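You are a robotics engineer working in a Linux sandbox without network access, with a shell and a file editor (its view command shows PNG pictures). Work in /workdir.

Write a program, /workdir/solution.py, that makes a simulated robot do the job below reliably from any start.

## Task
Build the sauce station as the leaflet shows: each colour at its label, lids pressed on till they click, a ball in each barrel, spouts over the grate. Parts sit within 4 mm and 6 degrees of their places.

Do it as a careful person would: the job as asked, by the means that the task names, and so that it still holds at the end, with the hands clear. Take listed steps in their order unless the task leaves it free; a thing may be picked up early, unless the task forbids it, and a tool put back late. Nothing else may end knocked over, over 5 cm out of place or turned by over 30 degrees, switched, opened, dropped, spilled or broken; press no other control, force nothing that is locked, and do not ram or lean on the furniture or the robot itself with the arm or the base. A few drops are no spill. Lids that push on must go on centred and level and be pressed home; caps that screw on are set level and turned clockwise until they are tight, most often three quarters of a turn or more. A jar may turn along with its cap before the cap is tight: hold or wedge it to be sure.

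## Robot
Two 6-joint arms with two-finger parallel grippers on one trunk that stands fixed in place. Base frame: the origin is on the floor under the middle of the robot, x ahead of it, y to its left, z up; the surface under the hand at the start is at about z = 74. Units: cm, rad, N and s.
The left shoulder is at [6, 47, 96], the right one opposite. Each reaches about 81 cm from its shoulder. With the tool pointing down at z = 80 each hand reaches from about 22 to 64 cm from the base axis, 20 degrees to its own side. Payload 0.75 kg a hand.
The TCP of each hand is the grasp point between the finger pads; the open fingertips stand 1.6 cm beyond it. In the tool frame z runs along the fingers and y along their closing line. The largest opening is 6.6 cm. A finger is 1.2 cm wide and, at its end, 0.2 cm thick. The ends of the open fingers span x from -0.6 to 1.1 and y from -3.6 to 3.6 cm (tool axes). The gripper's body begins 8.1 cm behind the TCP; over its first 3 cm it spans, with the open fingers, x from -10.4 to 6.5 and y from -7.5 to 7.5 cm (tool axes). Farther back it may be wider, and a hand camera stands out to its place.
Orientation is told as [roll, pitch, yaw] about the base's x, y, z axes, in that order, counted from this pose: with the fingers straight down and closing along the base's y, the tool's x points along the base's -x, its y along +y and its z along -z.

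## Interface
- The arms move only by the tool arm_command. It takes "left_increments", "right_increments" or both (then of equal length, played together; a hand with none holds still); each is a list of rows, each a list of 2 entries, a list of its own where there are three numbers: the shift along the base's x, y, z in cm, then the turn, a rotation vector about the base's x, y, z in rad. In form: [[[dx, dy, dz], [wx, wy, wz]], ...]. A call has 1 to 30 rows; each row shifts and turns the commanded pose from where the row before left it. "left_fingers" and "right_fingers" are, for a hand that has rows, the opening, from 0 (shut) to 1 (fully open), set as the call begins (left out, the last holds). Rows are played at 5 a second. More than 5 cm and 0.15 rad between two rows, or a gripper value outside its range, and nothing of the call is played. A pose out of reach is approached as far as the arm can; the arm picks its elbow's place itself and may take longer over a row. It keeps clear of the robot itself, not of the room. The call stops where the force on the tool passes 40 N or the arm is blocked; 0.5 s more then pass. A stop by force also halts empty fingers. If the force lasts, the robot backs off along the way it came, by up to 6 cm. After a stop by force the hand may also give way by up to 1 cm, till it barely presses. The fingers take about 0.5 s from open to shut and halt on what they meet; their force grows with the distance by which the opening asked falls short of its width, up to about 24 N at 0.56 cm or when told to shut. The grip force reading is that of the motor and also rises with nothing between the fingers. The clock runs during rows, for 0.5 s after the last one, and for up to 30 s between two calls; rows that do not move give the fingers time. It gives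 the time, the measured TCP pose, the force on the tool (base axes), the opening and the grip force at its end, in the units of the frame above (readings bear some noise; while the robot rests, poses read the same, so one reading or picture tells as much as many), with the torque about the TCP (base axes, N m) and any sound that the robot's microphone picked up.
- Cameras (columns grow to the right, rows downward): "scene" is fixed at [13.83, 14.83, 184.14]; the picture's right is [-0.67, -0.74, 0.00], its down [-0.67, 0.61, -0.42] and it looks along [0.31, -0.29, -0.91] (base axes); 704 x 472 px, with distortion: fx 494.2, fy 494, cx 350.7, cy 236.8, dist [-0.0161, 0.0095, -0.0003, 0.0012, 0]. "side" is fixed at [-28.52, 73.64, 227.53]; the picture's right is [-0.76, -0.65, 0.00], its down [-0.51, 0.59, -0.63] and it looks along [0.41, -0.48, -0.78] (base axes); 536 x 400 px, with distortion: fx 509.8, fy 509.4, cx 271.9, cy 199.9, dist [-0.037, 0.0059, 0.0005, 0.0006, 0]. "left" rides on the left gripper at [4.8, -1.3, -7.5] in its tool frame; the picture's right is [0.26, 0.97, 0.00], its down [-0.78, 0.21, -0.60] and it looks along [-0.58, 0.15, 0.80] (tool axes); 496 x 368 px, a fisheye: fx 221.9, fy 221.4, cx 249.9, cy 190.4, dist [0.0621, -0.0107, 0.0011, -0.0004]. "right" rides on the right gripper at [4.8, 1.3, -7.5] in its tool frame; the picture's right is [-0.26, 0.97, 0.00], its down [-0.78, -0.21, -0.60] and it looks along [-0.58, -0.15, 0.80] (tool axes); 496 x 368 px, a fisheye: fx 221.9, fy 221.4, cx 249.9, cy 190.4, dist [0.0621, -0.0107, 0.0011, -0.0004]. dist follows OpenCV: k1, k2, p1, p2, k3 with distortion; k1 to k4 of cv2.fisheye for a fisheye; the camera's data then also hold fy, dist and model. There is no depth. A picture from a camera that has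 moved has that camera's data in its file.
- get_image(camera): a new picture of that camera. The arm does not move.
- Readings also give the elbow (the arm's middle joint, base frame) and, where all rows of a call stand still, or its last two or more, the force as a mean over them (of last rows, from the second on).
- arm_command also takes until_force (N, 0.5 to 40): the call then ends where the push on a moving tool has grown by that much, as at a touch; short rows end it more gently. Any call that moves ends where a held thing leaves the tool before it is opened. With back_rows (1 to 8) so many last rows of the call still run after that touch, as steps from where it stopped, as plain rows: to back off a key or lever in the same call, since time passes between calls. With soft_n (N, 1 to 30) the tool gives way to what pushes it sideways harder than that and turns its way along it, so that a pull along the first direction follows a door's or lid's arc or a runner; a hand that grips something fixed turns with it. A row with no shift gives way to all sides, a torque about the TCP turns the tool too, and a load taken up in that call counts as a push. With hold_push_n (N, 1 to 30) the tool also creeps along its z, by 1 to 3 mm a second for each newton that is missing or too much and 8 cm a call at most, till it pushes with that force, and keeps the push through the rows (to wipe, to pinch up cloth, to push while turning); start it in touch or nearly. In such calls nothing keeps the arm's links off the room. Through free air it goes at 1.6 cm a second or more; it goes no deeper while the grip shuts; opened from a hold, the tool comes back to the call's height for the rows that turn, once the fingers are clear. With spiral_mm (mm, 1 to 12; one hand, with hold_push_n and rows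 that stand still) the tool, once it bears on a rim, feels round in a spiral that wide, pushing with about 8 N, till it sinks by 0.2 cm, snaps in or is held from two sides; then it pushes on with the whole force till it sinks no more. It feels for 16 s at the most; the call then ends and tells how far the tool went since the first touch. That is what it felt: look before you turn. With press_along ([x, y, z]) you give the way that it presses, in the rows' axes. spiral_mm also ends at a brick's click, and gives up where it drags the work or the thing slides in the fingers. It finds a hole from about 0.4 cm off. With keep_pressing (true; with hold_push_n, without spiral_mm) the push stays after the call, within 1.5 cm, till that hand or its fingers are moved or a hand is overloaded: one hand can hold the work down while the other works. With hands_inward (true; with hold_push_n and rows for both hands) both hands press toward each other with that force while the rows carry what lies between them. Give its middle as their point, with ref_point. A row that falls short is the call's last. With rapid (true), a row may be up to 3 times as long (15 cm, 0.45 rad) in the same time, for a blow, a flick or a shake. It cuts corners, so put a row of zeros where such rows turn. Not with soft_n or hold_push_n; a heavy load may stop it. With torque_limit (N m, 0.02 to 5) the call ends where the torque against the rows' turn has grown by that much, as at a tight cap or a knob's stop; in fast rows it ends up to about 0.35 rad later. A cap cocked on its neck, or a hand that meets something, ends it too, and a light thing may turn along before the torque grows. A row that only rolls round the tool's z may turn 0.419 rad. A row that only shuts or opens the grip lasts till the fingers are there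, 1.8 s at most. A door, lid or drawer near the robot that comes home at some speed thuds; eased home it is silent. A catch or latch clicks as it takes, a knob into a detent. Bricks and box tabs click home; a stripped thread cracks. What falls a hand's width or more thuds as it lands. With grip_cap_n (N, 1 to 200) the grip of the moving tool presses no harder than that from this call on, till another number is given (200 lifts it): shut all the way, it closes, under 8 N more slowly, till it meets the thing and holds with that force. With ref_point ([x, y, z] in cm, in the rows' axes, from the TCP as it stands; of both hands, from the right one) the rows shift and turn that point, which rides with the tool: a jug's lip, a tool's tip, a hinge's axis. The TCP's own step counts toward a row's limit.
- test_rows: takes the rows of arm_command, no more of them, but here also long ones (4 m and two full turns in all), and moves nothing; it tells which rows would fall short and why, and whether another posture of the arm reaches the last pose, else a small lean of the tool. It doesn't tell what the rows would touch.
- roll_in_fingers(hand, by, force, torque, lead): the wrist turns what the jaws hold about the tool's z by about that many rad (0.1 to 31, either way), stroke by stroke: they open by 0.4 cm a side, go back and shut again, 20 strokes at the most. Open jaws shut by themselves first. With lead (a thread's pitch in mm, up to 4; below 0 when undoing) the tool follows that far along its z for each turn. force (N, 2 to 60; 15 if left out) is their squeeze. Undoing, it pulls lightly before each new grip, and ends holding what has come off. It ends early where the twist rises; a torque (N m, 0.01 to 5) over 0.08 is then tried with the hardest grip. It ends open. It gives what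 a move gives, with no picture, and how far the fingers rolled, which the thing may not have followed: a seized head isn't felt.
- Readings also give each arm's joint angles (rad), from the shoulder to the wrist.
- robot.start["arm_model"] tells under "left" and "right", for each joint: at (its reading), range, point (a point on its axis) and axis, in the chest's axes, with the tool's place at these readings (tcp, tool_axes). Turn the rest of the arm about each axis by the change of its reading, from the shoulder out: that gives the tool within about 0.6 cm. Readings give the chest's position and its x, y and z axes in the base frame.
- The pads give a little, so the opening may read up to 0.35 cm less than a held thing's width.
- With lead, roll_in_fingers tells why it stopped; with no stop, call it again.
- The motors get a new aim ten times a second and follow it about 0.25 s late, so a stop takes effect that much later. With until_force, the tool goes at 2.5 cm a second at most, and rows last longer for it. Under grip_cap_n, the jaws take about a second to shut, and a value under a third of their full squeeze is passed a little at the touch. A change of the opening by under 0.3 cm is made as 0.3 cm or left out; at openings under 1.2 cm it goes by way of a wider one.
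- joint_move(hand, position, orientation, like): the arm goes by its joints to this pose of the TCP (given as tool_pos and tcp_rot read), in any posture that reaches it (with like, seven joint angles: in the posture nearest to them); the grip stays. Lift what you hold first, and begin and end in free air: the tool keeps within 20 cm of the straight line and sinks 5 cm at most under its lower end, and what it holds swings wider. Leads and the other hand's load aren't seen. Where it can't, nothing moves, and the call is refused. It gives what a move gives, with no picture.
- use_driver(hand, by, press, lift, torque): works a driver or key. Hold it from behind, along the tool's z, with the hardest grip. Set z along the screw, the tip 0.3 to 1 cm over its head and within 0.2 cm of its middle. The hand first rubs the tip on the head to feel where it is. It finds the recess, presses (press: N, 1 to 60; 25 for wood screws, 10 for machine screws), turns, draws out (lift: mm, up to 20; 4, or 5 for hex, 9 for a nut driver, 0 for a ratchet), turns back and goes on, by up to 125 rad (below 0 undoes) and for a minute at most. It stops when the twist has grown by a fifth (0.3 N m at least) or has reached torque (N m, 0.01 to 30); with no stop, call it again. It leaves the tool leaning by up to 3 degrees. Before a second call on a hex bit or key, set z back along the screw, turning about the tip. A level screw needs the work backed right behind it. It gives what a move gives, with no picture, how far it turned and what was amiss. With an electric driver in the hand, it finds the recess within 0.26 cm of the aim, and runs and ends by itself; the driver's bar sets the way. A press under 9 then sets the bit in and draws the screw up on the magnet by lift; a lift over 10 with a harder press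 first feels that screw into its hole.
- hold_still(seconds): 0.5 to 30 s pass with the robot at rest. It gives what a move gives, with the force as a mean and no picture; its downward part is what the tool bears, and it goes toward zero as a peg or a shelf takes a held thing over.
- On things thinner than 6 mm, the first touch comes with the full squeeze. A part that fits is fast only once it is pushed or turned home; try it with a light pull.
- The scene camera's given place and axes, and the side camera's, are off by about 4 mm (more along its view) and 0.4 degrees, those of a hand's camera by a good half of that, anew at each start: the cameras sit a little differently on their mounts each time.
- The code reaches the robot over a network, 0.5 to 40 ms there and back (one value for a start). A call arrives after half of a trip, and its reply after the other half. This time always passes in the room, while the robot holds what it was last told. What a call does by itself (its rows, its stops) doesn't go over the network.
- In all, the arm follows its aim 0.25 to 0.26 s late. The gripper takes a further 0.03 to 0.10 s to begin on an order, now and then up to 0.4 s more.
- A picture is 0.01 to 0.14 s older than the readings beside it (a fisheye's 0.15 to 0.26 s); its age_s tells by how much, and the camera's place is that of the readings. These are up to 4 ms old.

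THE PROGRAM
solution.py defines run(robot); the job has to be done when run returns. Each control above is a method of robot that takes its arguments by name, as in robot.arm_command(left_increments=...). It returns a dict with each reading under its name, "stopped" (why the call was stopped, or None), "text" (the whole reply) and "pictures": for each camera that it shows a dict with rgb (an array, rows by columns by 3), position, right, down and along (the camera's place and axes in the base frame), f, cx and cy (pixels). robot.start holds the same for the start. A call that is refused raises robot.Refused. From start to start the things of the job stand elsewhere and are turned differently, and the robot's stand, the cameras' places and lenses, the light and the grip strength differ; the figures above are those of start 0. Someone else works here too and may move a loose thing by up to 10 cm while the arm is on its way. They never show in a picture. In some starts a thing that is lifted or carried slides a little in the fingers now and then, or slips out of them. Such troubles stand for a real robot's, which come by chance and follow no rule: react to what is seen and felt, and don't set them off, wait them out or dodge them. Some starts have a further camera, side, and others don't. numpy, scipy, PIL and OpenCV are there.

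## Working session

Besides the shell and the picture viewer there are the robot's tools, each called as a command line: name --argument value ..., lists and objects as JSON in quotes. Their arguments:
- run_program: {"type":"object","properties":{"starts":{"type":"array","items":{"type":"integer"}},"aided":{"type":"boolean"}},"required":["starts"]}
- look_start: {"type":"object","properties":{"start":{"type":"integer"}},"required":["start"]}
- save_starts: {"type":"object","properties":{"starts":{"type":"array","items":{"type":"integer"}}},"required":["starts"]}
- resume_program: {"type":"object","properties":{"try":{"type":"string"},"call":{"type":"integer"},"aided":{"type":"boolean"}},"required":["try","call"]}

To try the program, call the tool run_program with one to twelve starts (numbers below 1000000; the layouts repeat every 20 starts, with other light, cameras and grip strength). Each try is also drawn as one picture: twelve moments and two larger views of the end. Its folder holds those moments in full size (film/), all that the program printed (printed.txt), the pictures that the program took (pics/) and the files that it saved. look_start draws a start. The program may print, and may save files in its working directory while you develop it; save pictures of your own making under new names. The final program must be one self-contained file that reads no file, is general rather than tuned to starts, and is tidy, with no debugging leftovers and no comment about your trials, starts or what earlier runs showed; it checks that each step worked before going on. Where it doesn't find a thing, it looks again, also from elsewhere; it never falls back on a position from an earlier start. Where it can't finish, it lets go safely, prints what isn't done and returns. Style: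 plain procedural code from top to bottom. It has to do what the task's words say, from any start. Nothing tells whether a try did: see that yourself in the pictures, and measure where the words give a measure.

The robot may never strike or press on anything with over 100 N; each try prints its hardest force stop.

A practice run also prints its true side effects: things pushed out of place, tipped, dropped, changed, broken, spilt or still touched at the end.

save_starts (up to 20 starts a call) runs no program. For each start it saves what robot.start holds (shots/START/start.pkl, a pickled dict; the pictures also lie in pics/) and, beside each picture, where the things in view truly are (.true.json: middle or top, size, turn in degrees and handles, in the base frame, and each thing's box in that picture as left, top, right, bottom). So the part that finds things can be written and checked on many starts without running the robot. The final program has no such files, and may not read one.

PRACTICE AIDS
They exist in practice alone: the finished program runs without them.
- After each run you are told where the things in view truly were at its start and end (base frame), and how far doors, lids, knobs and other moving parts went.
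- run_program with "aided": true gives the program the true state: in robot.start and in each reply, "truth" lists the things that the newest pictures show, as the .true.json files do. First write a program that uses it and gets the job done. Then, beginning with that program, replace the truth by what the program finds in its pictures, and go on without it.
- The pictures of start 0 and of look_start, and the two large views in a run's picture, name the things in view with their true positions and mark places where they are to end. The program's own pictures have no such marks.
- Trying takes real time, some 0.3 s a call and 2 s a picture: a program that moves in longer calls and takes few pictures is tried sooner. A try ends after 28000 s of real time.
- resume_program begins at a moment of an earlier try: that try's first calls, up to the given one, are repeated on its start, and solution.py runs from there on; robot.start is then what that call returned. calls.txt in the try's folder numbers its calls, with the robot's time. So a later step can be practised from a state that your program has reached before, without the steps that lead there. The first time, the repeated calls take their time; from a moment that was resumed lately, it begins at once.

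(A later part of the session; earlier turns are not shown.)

```bash
cd /workdir && ls -la . src dev tmp | head -120 && wc -l src/*.py && cat src/a_geometry.py src/b_shapes.py src/c_state.py
```

```text
.:
total 120
drwxr-xr-x  9 agent agent  4096 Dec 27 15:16 .
drwxr-xr-x 22 root  root   4096 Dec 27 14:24 ..
-rw-r--r--  1 agent agent   640 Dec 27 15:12 build.py
drwxr-xr-x  2 agent agent  4096 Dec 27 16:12 dev
drwxr-xr-x  2 agent agent  4096 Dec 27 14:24 pics
-rwxr-xr-x  1 agent agent    65 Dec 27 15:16 py
drwxr-xr-x 21 agent agent  4096 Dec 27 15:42 runs
drwxr-xr-x 22 agent agent  4096 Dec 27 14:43 shots
-rw-r--r--  1 agent agent 70572 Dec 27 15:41 solution.py
drwxr-xr-x  2 agent agent  4096 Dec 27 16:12 src
drwxr-xr-x  3 agent agent  4096 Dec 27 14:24 start0
drwxr-xr-x  2 agent agent  4096 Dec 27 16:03 tmp

dev:
total 172
drwxr-xr-x 2 agent agent  4096 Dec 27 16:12 .
drwxr-xr-x 9 agent agent  4096 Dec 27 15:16 ..
-rw-r--r-- 1 agent agent  3374 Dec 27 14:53 ba.py
-rw-r--r-- 1 agent agent  1661 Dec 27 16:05 ba2.py
-rw-r--r-- 1 agent agent  1461 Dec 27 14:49 base0.py
-rw-r--r-- 1 agent agent   837 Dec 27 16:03 calls.py
-rw-r--r-- 1 agent agent   655 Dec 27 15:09 crop.py
-rw-r--r-- 1 agent agent  2744 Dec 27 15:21 dims.py
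-rw-r--r-- 1 agent agent   506 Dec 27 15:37 ed.py
-rw-r--r-- 1 agent agent 10375 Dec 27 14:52 fit0.py
-rw-r--r-- 1 agent agent  1200 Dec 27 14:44 geo.py
-rw-r--r-- 1 agent agent  1912 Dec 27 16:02 harness.py
-rw-r--r-- 1 agent agent  1459 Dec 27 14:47 kin.py
-rw-r--r-- 1 agent agent 80338 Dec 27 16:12 lib.py
-rw-r--r-- 1 agent agent  2006 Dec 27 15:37 mock.py
-rw-r--r-- 1 agent agent   610 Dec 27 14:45 mont.py
-rwxr-xr-x 1 agent agent   316 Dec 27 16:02 n.sh
-rw-r--r-- 1 agent agent  1666 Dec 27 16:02 see.py
-rw-r--r-- 1 agent agent   959 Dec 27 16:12 t9.py
-rw-r--r-- 1 agent agent  5192 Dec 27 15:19 tools.py
-rw-r--r-- 1 agent agent  1798 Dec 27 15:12 x_survey.py

src:
total 108
drwxr-xr-x 2 agent agent  4096 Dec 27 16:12 .
drwxr-xr-x 9 agent agent  4096 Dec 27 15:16 ..
-rw-r--r-- 1 agent agent  5400 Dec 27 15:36 a_geometry.py
-rw-r--r-- 1 agent agent  8611 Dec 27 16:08 b_shapes.py
-rw-r--r-- 1 agent agent  4147 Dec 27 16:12 c_state.py
-rw-r--r-- 1 agent agent 15245 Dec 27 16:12 d_vision.py
-rw-r--r-- 1 agent agent  6247 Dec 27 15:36 e_motion.py
-rw-r--r-- 1 agent agent 13423 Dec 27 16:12 f_search.py
-rw-r--r-- 1 agent agent  9561 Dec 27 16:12 g_plan.py
-rw-r--r-- 1 agent agent  8170 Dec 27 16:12 h_slide.py
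-rw-r--r-- 1 agent agent  9474 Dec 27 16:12 i_job.py

tmp:
total 481008
drwxr-xr-x 2 agent agent      4096 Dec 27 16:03 .
drwxr-xr-x 9 agent agent      4096 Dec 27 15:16 ..
-rw-r--r-- 1 agent agent   1164219 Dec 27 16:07 a.png
-rw-r--r-- 1 agent agent   2111930 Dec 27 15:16 b.png
-rw-r--r-- 1 agent agent 227099731 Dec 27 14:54 ba.pkl
-rw-r--r-- 1 agent agent 227100353 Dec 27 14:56 ba2.pkl
-rw-r--r-- 1 agent agent   1818354 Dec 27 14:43 sc0.png
-rw-r--r-- 1 agent agent   1960702 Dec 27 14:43 sc12.png
-rw-r--r-- 1 agent agent   1792366 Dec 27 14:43 sc16.png
-rw-r--r-- 1 agent agent   1887776 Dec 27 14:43 sc4.png
-rw-r--r-- 1 agent agent   1906043 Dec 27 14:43 sc8.png
-rw-r--r-- 1 agent agent      1416 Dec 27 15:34 t1.py
-rw-r--r-- 1 agent agent       678 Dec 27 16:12 t10.py
-rw-r--r-- 1 agent agent       508 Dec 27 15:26 t11.py
-rw-r--r-- 1 agent agent       982 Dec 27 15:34 t2.py
-rw-r--r-- 1 agent agent       476 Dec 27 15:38 t3.py
-rw-r--r-- 1 agent agent       548 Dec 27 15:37 t4.py
-rw-r--r-- 1 agent agent       740 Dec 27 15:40 t5.py
-rw-r--r-- 1 agent agent      1074 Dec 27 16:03 t6.py
-rw-r--r-- 1 agent agent      1529 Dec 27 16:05 t7.py
-rw-r--r-- 1 agent agent      1204 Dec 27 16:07 t8.py
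-rw-r--r-- 1 agent agent       959 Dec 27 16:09 t9.py
-rw-r--r-- 1 agent agent    437225 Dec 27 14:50 v0_0.png
-rw-r--r-- 1 agent agent    240681 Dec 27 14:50 v0_1.png
-rw-r--r-- 1 agent agent    242551 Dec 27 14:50 v0_10.png
-rw-r--r-- 1 agent agent    249020 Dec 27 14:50 v0_11.png
-rw-r--r-- 1 agent agent    228547 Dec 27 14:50 v0_12.png
-rw-r--r-- 1 agent agent    215850 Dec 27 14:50 v0_13.png
-rw-r--r-- 1 agent agent    208772 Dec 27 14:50 v0_14.png
-rw-r--r-- 1 agent agent    219876 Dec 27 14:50 v0_15.png
-rw-r--r-- 1 agent agent    243252 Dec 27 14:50 v0_16.png
-rw-r--r-- 1 agent agent    231891 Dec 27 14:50 v0_17.png
-rw-r--r-- 1 agent agent    227197 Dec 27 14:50 v0_18.png
-rw-r--r-- 1 agent agent    228052 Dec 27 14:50 v0_19.png
-rw-r--r-- 1 agent agent    250548 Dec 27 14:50 v0_2.png
-rw-r--r-- 1 agent agent    229831 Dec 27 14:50 v0_20.png
-rw-r--r-- 1 agent agent    230831 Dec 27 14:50 v0_21.png
-rw-r--r-- 1 agent agent    256194 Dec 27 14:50 v0_22.png
-rw-r--r-- 1 agent agent    245619 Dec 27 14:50 v0_23.png
-rw-r--r-- 1 agent agent    240706 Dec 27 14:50 v0_24.png
-rw-r--r-- 1 agent agent    243926 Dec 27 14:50 v0_25.png
-rw-r--r-- 1 agent agent    250309 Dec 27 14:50 v0_26.png
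-rw-r--r-- 1 agent agent    247147 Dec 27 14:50 v0_27.png
-rw-r--r-- 1 agent agent    261068 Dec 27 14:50 v0_28.png
-rw-r--r-- 1 agent agent    256002 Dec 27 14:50 v0_29.png
-rw-r--r-- 1 agent agent    246450 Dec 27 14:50 v0_3.png
-rw-r--r-- 1 agent agent    268972 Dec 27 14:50 v0_30.png
-rw-r--r-- 1 agent agent    258243 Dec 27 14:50 v0_31.png
-rw-r--r-- 1 agent agent    252947 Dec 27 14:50 v0_32.png
-rw-r--r-- 1 agent agent    261758 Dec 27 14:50 v0_33.png
-rw-r--r-- 1 agent agent    269548 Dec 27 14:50 v0_34.png
-rw-r--r-- 1 agent agent    268532 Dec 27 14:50 v0_35.png
-rw-r--r-- 1 agent agent    267545 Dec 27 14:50 v0_36.png
-rw-r--r-- 1 agent agent    433332 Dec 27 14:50 v0_37.png
-rw-r--r-- 1 agent agent    235965 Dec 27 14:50 v0_4.png
-rw-r--r-- 1 agent agent    209253 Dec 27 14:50 v0_5.png
-rw-r--r-- 1 agent agent    202205 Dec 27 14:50 v0_6.png
-rw-r--r-- 1 agent agent    232900 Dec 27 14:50 v0_7.png
-rw-r--r-- 1 agent agent    233444 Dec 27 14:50 v0_8.png
-rw-r--r-- 1 agent agent    222113 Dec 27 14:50 v0_9.png
-rw-r--r-- 1 agent agent    430480 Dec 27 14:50 v1_0.png
-rw-r--r-- 1 agent agent    272243 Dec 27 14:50 v1_1.png
-rw-r--r-- 1 agent agent    264654 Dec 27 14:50 v1_10.png
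-rw-r--r-- 1 agent agent    265594 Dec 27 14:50 v1_11.png
  143 src/a_geometry.py
  136 src/b_shapes.py
  112 src/c_state.py
  285 src/d_vision.py
  133 src/e_motion.py
  258 src/f_search.py
  180 src/g_plan.py
  154 src/h_slide.py
  183 src/i_job.py
 1584 total
"""Builds the sauce station: grate, jars, lids, barrels, balls, springs and plungers.

One Kalman filter holds the arms' errors, the cameras' places and the poses of all things; it is
fed by fitting the things' edges in the pictures. Lengths are in cm, angles in rad unless said.
"""
from itertools import permutations, product

import cv2
import numpy as np
from scipy.spatial.distance import cdist
from scipy.spatial.transform import Rotation

HANDS = ("left", "right")
OTHER = {"left": "right", "right": "left"}
TABLE_Z = 74.0
RANDOM = np.random.default_rng(0)


# ---------------------------------------------------------------- poses

def spin(axis, angle):
    c, s = np.cos(angle), np.sin(angle)
    i, j = (axis + 1) % 3, (axis + 2) % 3
    turn = np.eye(3)
    turn[i, i], turn[i, j], turn[j, i], turn[j, j] = c, -s, s, c
    return turn


def pose(place=(0, 0, 0), turn=np.eye(3)):
    out = np.eye(4)
    out[:3, :3], out[:3, 3] = turn, place
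    return out


def flat_pose(x, y, z=0.0, yaw=0.0):
    return pose((x, y, z), spin(2, yaw))


def inverse(frame):
    return pose(-frame[:3, :3].T @ frame[:3, 3], frame[:3, :3].T)


def apply(frame, points):
    return np.asarray(points, float) @ frame[:3, :3].T + frame[:3, 3]


def shifted(frame, shift):
    return pose(frame[:3, 3] + shift, frame[:3, :3])


def nudges(steps):
    """Poses for rows of [shift, rotation vector]."""
    out = np.tile(np.eye(4), (len(steps), 1, 1))
    out[:, :3, :3], out[:, :3, 3] = Rotation.from_rotvec(steps[:, 3:]).as_matrix(), steps[:, :3]
    return out


def turn_between(start, end):
    return Rotation.from_matrix(end[:3, :3] @ start[:3, :3].T).as_rotvec()


def unit(vectors):
    return vectors / (np.linalg.norm(vectors, axis=-1, keepdims=True) + 1e-12)


def wrap(angle):
    return (angle + np.pi) % (2 * np.pi) - np.pi


def yaw_of(frame):
    return np.arctan2(frame[1, 0], frame[0, 0])


def lean_of(frame):
    return np.arccos(np.clip(frame[2, 2], -1, 1))


# ---------------------------------------------------------------- the arms' kinematics and bodies

SHOULDER = {"left": np.array([6.0, 47.0, 96.0]), "right": np.array([6.0, -47.0, 96.0])}
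JOINT_SIGNS = {"left": np.array([-1, 1, 1, -1, 1, -1]), "right": np.ones(6)}
JOINT_AXES = (2, 1, 1, 2, 1, 2)
UPPER_ARM, FOREARM, TOOL_LENGTH = np.array([6.0, 0.0, 30.0]), 30.0, 19.97
LINKS = np.array([(0, 0, 0), UPPER_ARM, (0, 0, FOREARM), (0, 0, 0), (0, 0, 0), (0, 0, TOOL_LENGTH)])
ELBOW_STRAIGHT = np.arctan2(UPPER_ARM[0], UPPER_ARM[2])
JOINT_LOW = np.array([-2.0, -1.5, ELBOW_STRAIGHT + 0.3, -2.8, 0.2, -2.8])
JOINT_HIGH = np.array([2.0, 1.17, 2.9, 2.8, 2.1, 2.8])
TOOL_DOWN = np.diag([-1.0, 1.0, -1.0])
FULL_WIDTH, FINGERTIP = 6.6, 1.6


def forward(hand, joints):
    """The tool's pose, and a point on each joint's axis and that axis."""
    place, turn, points, axes = SHOULDER[hand], np.eye(3), [], []
    for angle, axis, link in zip(joints, JOINT_AXES, LINKS):
        points.append(place)
        axes.append(turn[:, axis])
        turn = turn @ spin(axis, angle)
        place = place + turn @ link
    return pose(place, turn), np.array(points), np.array(axes)


def backward(hand, tool):
    """Joint angles for a tool pose, elbow up and wrist bent down; None out of reach."""
    wrist = tool[:3, 3] - TOOL_LENGTH * tool[:3, 2] - SHOULDER[hand]
    upper = np.linalg.norm(UPPER_ARM)
    cosine = (wrist @ wrist - upper ** 2 - FOREARM ** 2) / (2 * upper * FOREARM)
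    if abs(cosine) > 1:
        return None
    bend, waist = np.arccos(cosine), np.arctan2(wrist[1], wrist[0])
    shoulder = (np.arctan2(np.hypot(*wrist[:2]), wrist[2]) - ELBOW_STRAIGHT
                - np.arctan2(FOREARM * np.sin(bend), upper + FOREARM * cosine))
    elbow = bend + ELBOW_STRAIGHT
    rest = (spin(2, waist) @ spin(1, shoulder + elbow)).T @ tool[:3, :3]
    return np.array([waist, shoulder, elbow, np.arctan2(rest[1, 2], rest[0, 2]),
                     lean_of(rest), np.arctan2(rest[2, 1], -rest[2, 0])])


def tool_turn(azimuth, tilt, roll=0.0):
    """The fingers point down, tilted towards the azimuth; the hand's camera is then underneath."""
    return spin(2, azimuth) @ spin(0, roll) @ spin(1, -tilt) @ TOOL_DOWN


def bearing(hand, point):
    return np.arctan2(point[1] - SHOULDER[hand][1], point[0] - SHOULDER[hand][0])


def hand_balls(hand, width):
    """The gripper as rows of [x, y, z, radius] in the tool frame."""
    balls = [(middle + x * half, side * (width / 2 + y), z, size) for side in (-1, 1) for x in (-1, 0, 1)
             for z, middle, half, y, size in ((1.4, 0.33, 0.33, 0.17, 0.2), (0.95, 0.3, 0.4, 0.28, 0.28), (0.35, 0.25, 0.45, 0.45, 0.4),
                                              (-0.45, 0.2, 0.55, 0.7, 0.55), (-1.5, 0.1, 0.7, 0.95, 0.75), (-2.8, 0, 1.0, 1.4, 1.1),
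                                              (-4.3, 0, 1.2, 1.9, 1.5), (-6.2, 0, 1.2, 2.0, 1.6))]
    balls += [(x, y, -8.6, 1.5) for x in (-1.3, 1.3) for y in np.linspace(-6.4, 6.4, 7)]
    balls += [(5.4, -1.3 if hand == "left" else 1.3, -8.2, 1.4), (3.8, 0, -10, 1.3), (0, 0, -12, 4), (0, 0, -16, 4)]
    balls += [(x, y, -11.5, 2.6) for x in (-5.5, -9) for y in (-1.3, 1.3)]
    return np.array(balls)


def arm_balls(hand, joints):
    _, points, _ = forward(hand, joints)
    middles = np.r_[np.linspace(points[1], points[2], 7), np.linspace(points[2], points[3], 9)]
    return np.c_[middles, np.full(len(middles), 3.8)]


# ---------------------------------------------------------------- the kit's shapes

# Each part has its origin at its foot and z along its axis; the station's front is its -y.
BLOCK_X, BLOCK_FRONT, BLOCK_BACK, BLOCK_FOOT, BLOCK_TOP = 13.46, -1.05, 7.64, 0.3, 6.56
HOLE_PITCH, HOLE_Y, HOLE_R, HOLE_MOUTH, HOLE_CHAMFER, HOLE_FLOOR = 8.6, 3.13, 2.87, 3.0, 0.15, 1.2
APRON_X, APRON_FRONT, APRON_TOP = 13.4, -7.58, 1.54
RECESS_X, RECESS_FRONT, RECESS_BACK, RECESS_FLOOR = 12.22, -7.3, -1.76, 1.2
LABEL_X, LABEL_LOW, LABEL_HIGH = 3.45, 3.53, 6.06
JAR_R, JAR_BORE, JAR_TOP = 2.75, 2.44, 9.9
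LID_R, LID_HOLE, LID_PLUG, LID_RIM, LID_TOP = 2.86, 1.25, 2.35, 0.6, 1.56
TUBE_R, NECK_R, FLANGE_R, FLANGE_LOW, FLANGE_HIGH, BARREL_TOP = 1.19, 1.2, 1.8, 9.81, 10.19, 11.98
BORE_R, BORE_MOUTH, BORE_CHAMFER = 0.86, 0.94, 0.12
BALL_R, TUBE_TIP_R, ROD_TIP_R = 0.74, 1.08, 0.68
COIL_R, WIRE_R, COIL_LOW, COIL_HIGH, SPRING_TOP = 1.53, 0.12, 0.26, 4.1, 4.42
ROD_R, HEAD_R, HEAD_LOW, HEAD_TOP, CROWN_R, CROWN_LOW = 0.77, 1.79, 7.6, 9.57, 1.51, 9.17
SPOUT_R, SPOUT_Z, SPOUT_BEND, BEND_Z, SPOUT_END, SPOUT_END_Z = 0.43, 8.56, 6.6, 8.2, 7.63, 6.75
GRATE_X, GRATE_Y, GRATE_TOP, PLATE_X, PLATE_Y = 12.0, 2.45, 1.5, 11.45, 1.95
TRAY_FLOOR, TRAY_TOP = 0.4, 1.09
JAR_TRAY_X, JAR_TRAY_NEAR, JAR_TRAY_FAR, SEAT_PITCH = 13.32, -4.89, 24.04, 7.0
PUMP_TRAY_LEFT, PUMP_TRAY_RIGHT, PUMP_TRAY_NEAR, PUMP_TRAY_FAR = -9.38, 17.25, -11.88, 17.88
SOCKET_PITCH, SOCKET_TOP, BARREL_SOCKET_R, ROD_SOCKET_R, ROD_SOCKET_Y = 6.6, 3.85, 1.67, 1.26, 13.82
TIP_BACK, TIP_FRONT, TIP_THICK, PAD_BACK, PAD_GAP, EDGE_FRONT, EDGE_THICK = -0.13, 0.83, 0.23, -1.26, 0.32, 1.46, 1.57


def curve(points, radius=0.0):
    """One edge; with a radius, the two outlines of a tube round it."""
    points = np.asarray(points, float)
    rows = np.c_[(points[1:] + points[:-1]) / 2, np.diff(points, axis=0), np.full(len(points) - 1, radius)]
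    return np.r_[rows, rows * [1, 1, 1, -1, -1, -1, 1]] if radius else rows


def line(start, end, count, radius=0.0):
    return curve(np.linspace(start, end, count + 1), radius)


def ring(r, z, count, x=0.0, y=0.0, radius=0.0):
    angles, r = np.linspace(0, 2 * np.pi, count + 1), r / np.cos(np.pi / count)
    return curve(np.c_[x + r * np.cos(angles), y + r * np.sin(angles), np.full(count + 1, z)], radius)


def wall(r, low, high, count, x=0.0, y=0.0):
    return line((x, y, low), (x, y, high), count, r)


def rectangle(left, right, near, far, z, corner, counts):
    return ([line((left + corner, y, z), (right - corner, y, z), counts[0]) for y in (near, far)]
            + [line((x, near + corner, z), (x, far - corner, z), counts[1]) for x in (left, right)])


def shape(edges, boxes=(), cylinders=(), mouths=()):
    """Edges to look for; solids as (low, high) and (x, y, r, low, high); their openings as (x, y, r, z)."""
    return {"edges": np.vstack(edges), "group": np.repeat(np.arange(len(edges)), [len(edge) for edge in edges]),
            "boxes": np.array(boxes, float), "cylinders": np.array(cylinders, float), "mouths": mouths}


def station_shape():
    holes = (-HOLE_PITCH, 0, HOLE_PITCH)
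    edges = rectangle(-BLOCK_X, BLOCK_X, BLOCK_FRONT, BLOCK_BACK, BLOCK_TOP, 0.5, (36, 14))
    edges += [ring(r, z, 44, x, HOLE_Y) for x in holes for r, z in ((HOLE_MOUTH, BLOCK_TOP), (HOLE_R, BLOCK_TOP - HOLE_CHAMFER))]
    edges += rectangle(-RECESS_X, RECESS_X, RECESS_FRONT, RECESS_BACK, APRON_TOP, 0.2, (24, 8))
    edges += [line((-APRON_X, APRON_FRONT, z), (APRON_X, APRON_FRONT, z), 24) for z in (BLOCK_FOOT, APRON_TOP)]
    edges += [line((-BLOCK_X, BLOCK_BACK, BLOCK_FOOT), (BLOCK_X, BLOCK_BACK, BLOCK_FOOT), 24)]
    for side in (-1, 1):
        edges += [line((side * APRON_X, APRON_FRONT, APRON_TOP), (side * APRON_X, BLOCK_FRONT, APRON_TOP), 10),
                  line((side * BLOCK_X, APRON_FRONT, BLOCK_FOOT), (side * BLOCK_X, BLOCK_BACK, BLOCK_FOOT), 16)]
    for x in holes:
        edges += [line((x - LABEL_X, BLOCK_FRONT, z), (x + LABEL_X, BLOCK_FRONT, z), 8) for z in (LABEL_LOW, LABEL_HIGH)]
        edges += [line((end, BLOCK_FRONT, LABEL_LOW), (end, BLOCK_FRONT, LABEL_HIGH), 4) for end in (x - LABEL_X, x + LABEL_X)]
    return shape(edges, [((-BLOCK_X, BLOCK_FRONT, 0), (BLOCK_X, BLOCK_BACK, BLOCK_TOP)),
                         ((-APRON_X, APRON_FRONT, 0), (APRON_X, BLOCK_FRONT, APRON_TOP))],
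                 mouths=[(x, HOLE_Y, HOLE_MOUTH, BLOCK_TOP) for x in holes])


def pump_tray_shape():
    sockets = [(x, y, r, 0, SOCKET_TOP) for x in (-SOCKET_PITCH, 0, SOCKET_PITCH)
               for y, r in ((0, BARREL_SOCKET_R), (ROD_SOCKET_Y, ROD_SOCKET_R))]
    edges = rectangle(PUMP_TRAY_LEFT, PUMP_TRAY_RIGHT, PUMP_TRAY_NEAR, PUMP_TRAY_FAR, TRAY_TOP, 1.2, (30, 30))
    for x, y, r, _, top in sockets:
        edges += [ring(r, top, 18, x, y), ring(r, TRAY_FLOOR, 18, x, y), wall(r, TRAY_FLOOR + 0.2, top - 0.2, 5, x, y)]
    return shape(edges, cylinders=sockets)


def spring_shape():
    turns = np.linspace(0, 7, 155)
    heights = np.interp(turns, (0, 1, 6, 7), (WIRE_R, COIL_LOW, COIL_HIGH, SPRING_TOP - WIRE_R))
    wire = np.c_[COIL_R * np.cos(2 * np.pi * turns), COIL_R * np.sin(2 * np.pi * turns), heights]
    return shape([curve(wire[first:first + 23], WIRE_R) for first in range(0, 154, 22)],
                 cylinders=[(0, 0, COIL_R + WIRE_R, 0, SPRING_TOP)], mouths=[(0, 0, COIL_R - WIRE_R, SPRING_TOP)])


def fingers_shape():
    """The outline of the fully open fingers as their own camera sees it."""
    edges = []
    for side in (-1, 1):
        back, front, pad, edge = ((x, side * (FULL_WIDTH / 2 + y), z) for x, y, z in (
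            (TIP_BACK, 0, FINGERTIP), (TIP_FRONT, 0, FINGERTIP), (PAD_BACK, PAD_GAP, -1.5), (EDGE_FRONT, EDGE_THICK, -1.5)))
        edges += [line(back, front, 6), line(back, pad, 14), line(np.add(front, (0, side * TIP_THICK, 0)), edge, 14)]
    return shape(edges)


def make_shapes():
    return {
        "station": station_shape(),
        "jar tray": shape(rectangle(-JAR_TRAY_X, JAR_TRAY_X, JAR_TRAY_NEAR, JAR_TRAY_FAR, TRAY_TOP, 1.2, (30, 30))),
        "pump tray": pump_tray_shape(),
        "fingers": fingers_shape(),
        "grate": shape(rectangle(-GRATE_X, GRATE_X, -GRATE_Y, GRATE_Y, GRATE_TOP, 0.3, (30, 10))
                       + rectangle(-GRATE_X, GRATE_X, -GRATE_Y, GRATE_Y, 0, 0.3, (30, 10))
                       + rectangle(-PLATE_X, PLATE_X, -PLATE_Y, PLATE_Y, GRATE_TOP, 0.1, (30, 10)),
                       [((-GRATE_X, -GRATE_Y, 0), (GRATE_X, GRATE_Y, GRATE_TOP))]),
        "jar": shape([ring(JAR_R, JAR_TOP, 40), ring(JAR_BORE, JAR_TOP, 30), ring(JAR_R, 0, 40), wall(JAR_R, 0.2, JAR_TOP - 0.2, 22)],
                     cylinders=[(0, 0, JAR_R, 0, JAR_TOP)]),
        "lid": shape([ring(LID_R, LID_TOP, 44), ring(LID_HOLE, LID_TOP, 26), ring(LID_R, LID_RIM, 44), ring(LID_PLUG, 0, 30)],
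                     cylinders=[(0, 0, LID_R, LID_RIM, LID_TOP), (0, 0, LID_PLUG, 0, LID_RIM)], mouths=[(0, 0, LID_HOLE, LID_TOP)]),
        "barrel": shape([ring(NECK_R, BARREL_TOP, 22), ring(BORE_MOUTH, BARREL_TOP, 20),
                         ring(BORE_R, BARREL_TOP - BORE_CHAMFER, 20), ring(FLANGE_R, FLANGE_HIGH, 28),
                         ring(FLANGE_R, FLANGE_LOW, 28), ring(TUBE_TIP_R, 0, 20), wall(TUBE_R, 0.4, FLANGE_LOW, 24),
                         wall(NECK_R, FLANGE_HIGH + 0.1, BARREL_TOP - 0.1, 5)],
                        cylinders=[(0, 0, TUBE_TIP_R, 0, 0.3), (0, 0, TUBE_R, 0.3, FLANGE_LOW), (0, 0, FLANGE_R, FLANGE_LOW, FLANGE_HIGH),
                                   (0, 0, NECK_R, FLANGE_HIGH, BARREL_TOP)], mouths=[(0, 0, BORE_MOUTH, BARREL_TOP)]),
        "ball": shape([ring(BALL_R, 0, 20) + [0, 0, BALL_R, 0, 0, 0, 0]], cylinders=[(0, 0, 0.8 * BALL_R, 0.2 * BALL_R, 1.8 * BALL_R)]),
        "spring": spring_shape(),
        "plunger": shape([ring(CROWN_R, HEAD_TOP, 28), ring(HEAD_R, CROWN_LOW, 28), ring(HEAD_R, HEAD_LOW, 28), ring(ROD_TIP_R, 0, 16),
                          wall(HEAD_R, HEAD_LOW + 0.1, CROWN_LOW - 0.1, 4), wall(ROD_R, 0.5, HEAD_LOW, 20),
                          line((0, -HEAD_R - 0.1, SPOUT_Z), (0, -SPOUT_BEND, BEND_Z), 14, SPOUT_R),
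                          line((0, -SPOUT_BEND, BEND_Z), (0, -SPOUT_END, SPOUT_END_Z), 5, SPOUT_R)],
                         [((-0.3, -SPOUT_BEND, SPOUT_Z - 0.3), (0.3, 0, BEND_Z + 0.3)),
                          ((-0.2, -SPOUT_END, SPOUT_END_Z), (0.2, 0.3 - SPOUT_END, SPOUT_END_Z + 0.4))],
                         [(0, 0, ROD_TIP_R, 0, 0.4), (0, 0, ROD_R, 0.4, HEAD_LOW), (0, 0, HEAD_R, HEAD_LOW, CROWN_LOW),
                          (0, 0, CROWN_R, CROWN_LOW, HEAD_TOP)]),
    }


SHAPES = make_shapes()


# ---------------------------------------------------------------- what is known, and how well

NODES = {}
FILTER = {"cov": np.zeros((0, 0))}
ARMS = {}
HUES = {}
JOINT_ERROR = np.radians([0.5, 0.6, 0.8, 1.5, 2.0, 4.0])
HAND_SLACK = np.array([0.08, 0.08, 0.08, 0.005, 0.005, 0.005])


def spread(across, along, lean, yaw):
    """Standard deviations of a pose in its own axes; the angles are given in degrees."""
    return np.array([across, across, along, *np.radians([lean, lean, yaw])])


def put(name, parent, local, sigma, kind=None):
    """Sets a node's pose in its parent's frame and forgets what was known of it."""
    if name not in NODES:
        size = len(FILTER["cov"])
        NODES[name] = {"at": slice(size, size + 6), "kind": kind}
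        FILTER["cov"] = np.pad(FILTER["cov"], (0, 6))
    node = NODES[name]
    node.update(parent=parent, pose=local, lost=False, sure=False)
    FILTER["cov"][node["at"], :] = FILTER["cov"][:, node["at"]] = 0
    loosen(name, sigma)


def loosen(name, sigma):
    at = NODES[name]["at"]
    FILTER["cov"][at, at] += np.diag(np.square(sigma))


def locate(name):
    """A node's pose in the base frame, and the matrix from the filter's errors to its twist."""
    node = NODES[name]
    if node["parent"]:
        frame, twist = locate(node["parent"])
    else:
        frame, twist = np.eye(4), np.zeros((6, len(FILTER["cov"])))
    if name in HANDS:
        frame, points, axes = forward(name, ARMS[name]["joints"] + NODES[name + " joints"]["pose"])
        twist[:, NODES[name + " joints"]["at"]] = np.c_[np.cross(points, axes), axes].T
    frame = frame @ node["pose"]
    turn = frame[:3, :3]
    twist[:, node["at"]] = np.block([[turn, np.cross(frame[:3, 3], turn.T).T], [np.zeros((3, 3)), turn]])
    return frame, twist


def where(name):
    return locate(name)[0]


def rides_on(name, carrier):
    return name is not None and (name == carrier or rides_on(NODES[name]["parent"], carrier))


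def correct(step):
    for node in NODES.values():
        part = step[node["at"]]
        if node["pose"].ndim == 1:
            node["pose"] = node["pose"] + part
        elif part.any():
            node["pose"] = node["pose"] @ nudges(part[None])[0]


def snapshot():
    return {name: dict(node) for name, node in NODES.items()}, FILTER["cov"].copy()


def restore(state):
    for name, node in state[0].items():
        NODES[name].update(node)
    FILTER["cov"] = state[1].copy()


def renew_slack(hand, distance):
    """What the joints' offsets leave unexplained changes as the hand moves."""
    keep, node = np.exp(-(distance + 0.3) / 20), NODES[hand]
    error = np.r_[node["pose"][:3, 3], turn_between(np.eye(4), node["pose"])]
    node["pose"] = nudges(keep * error[None])[0]
    FILTER["cov"][node["at"], :] *= keep
    FILTER["cov"][:, node["at"]] *= keep
    loosen(hand, np.sqrt(1 - keep ** 2) * HAND_SLACK)


def camera_pose(picture):
    axes = np.array([picture["right"], picture["down"], picture["along"]], float).T
    return pose(picture["position"], Rotation.from_matrix(axes).as_matrix())


def take_readings(reply):
    for hand in HANDS:
        ARMS[hand].update(joints=np.array(reply[hand + "_joint angles"])[[0, 1, 3, 4, 5, 6]] * JOINT_SIGNS[hand],
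                          width=reply[hand + "_gripper_width"], force=np.array(reply[hand + "_force"]))


def begin(start):
    NODES.clear()
    HUES.clear()
    FILTER["cov"] = np.zeros((0, 0))
    for hand in HANDS:
        ARMS[hand] = {"lag": LAG_GUESS.copy(), "lag cov": np.array([np.diag(row ** 2) for row in LAG_DOUBT])}
    take_readings(start)
    put("table", None, flat_pose(0, 0, TABLE_Z), spread(0, 0.2, 0, 0))
    put("scene camera", None, camera_pose(start["pictures"]["scene"]), spread(0.55, 1.0, 0.5, 0.5))
    for hand in HANDS:
        read = pose(start[hand + "_tool_pos"], Rotation.from_euler("xyz", start[hand + "_tcp_rot"]).as_matrix() @ TOOL_DOWN)
        put(hand + " joints", None, np.zeros(6), JOINT_ERROR)
        put(hand, None, np.eye(4), HAND_SLACK, "fingers")
        put(hand + " camera", hand, inverse(read) @ camera_pose(start["pictures"][hand]), spread(0.25, 0.3, 0.3, 0.3))
```

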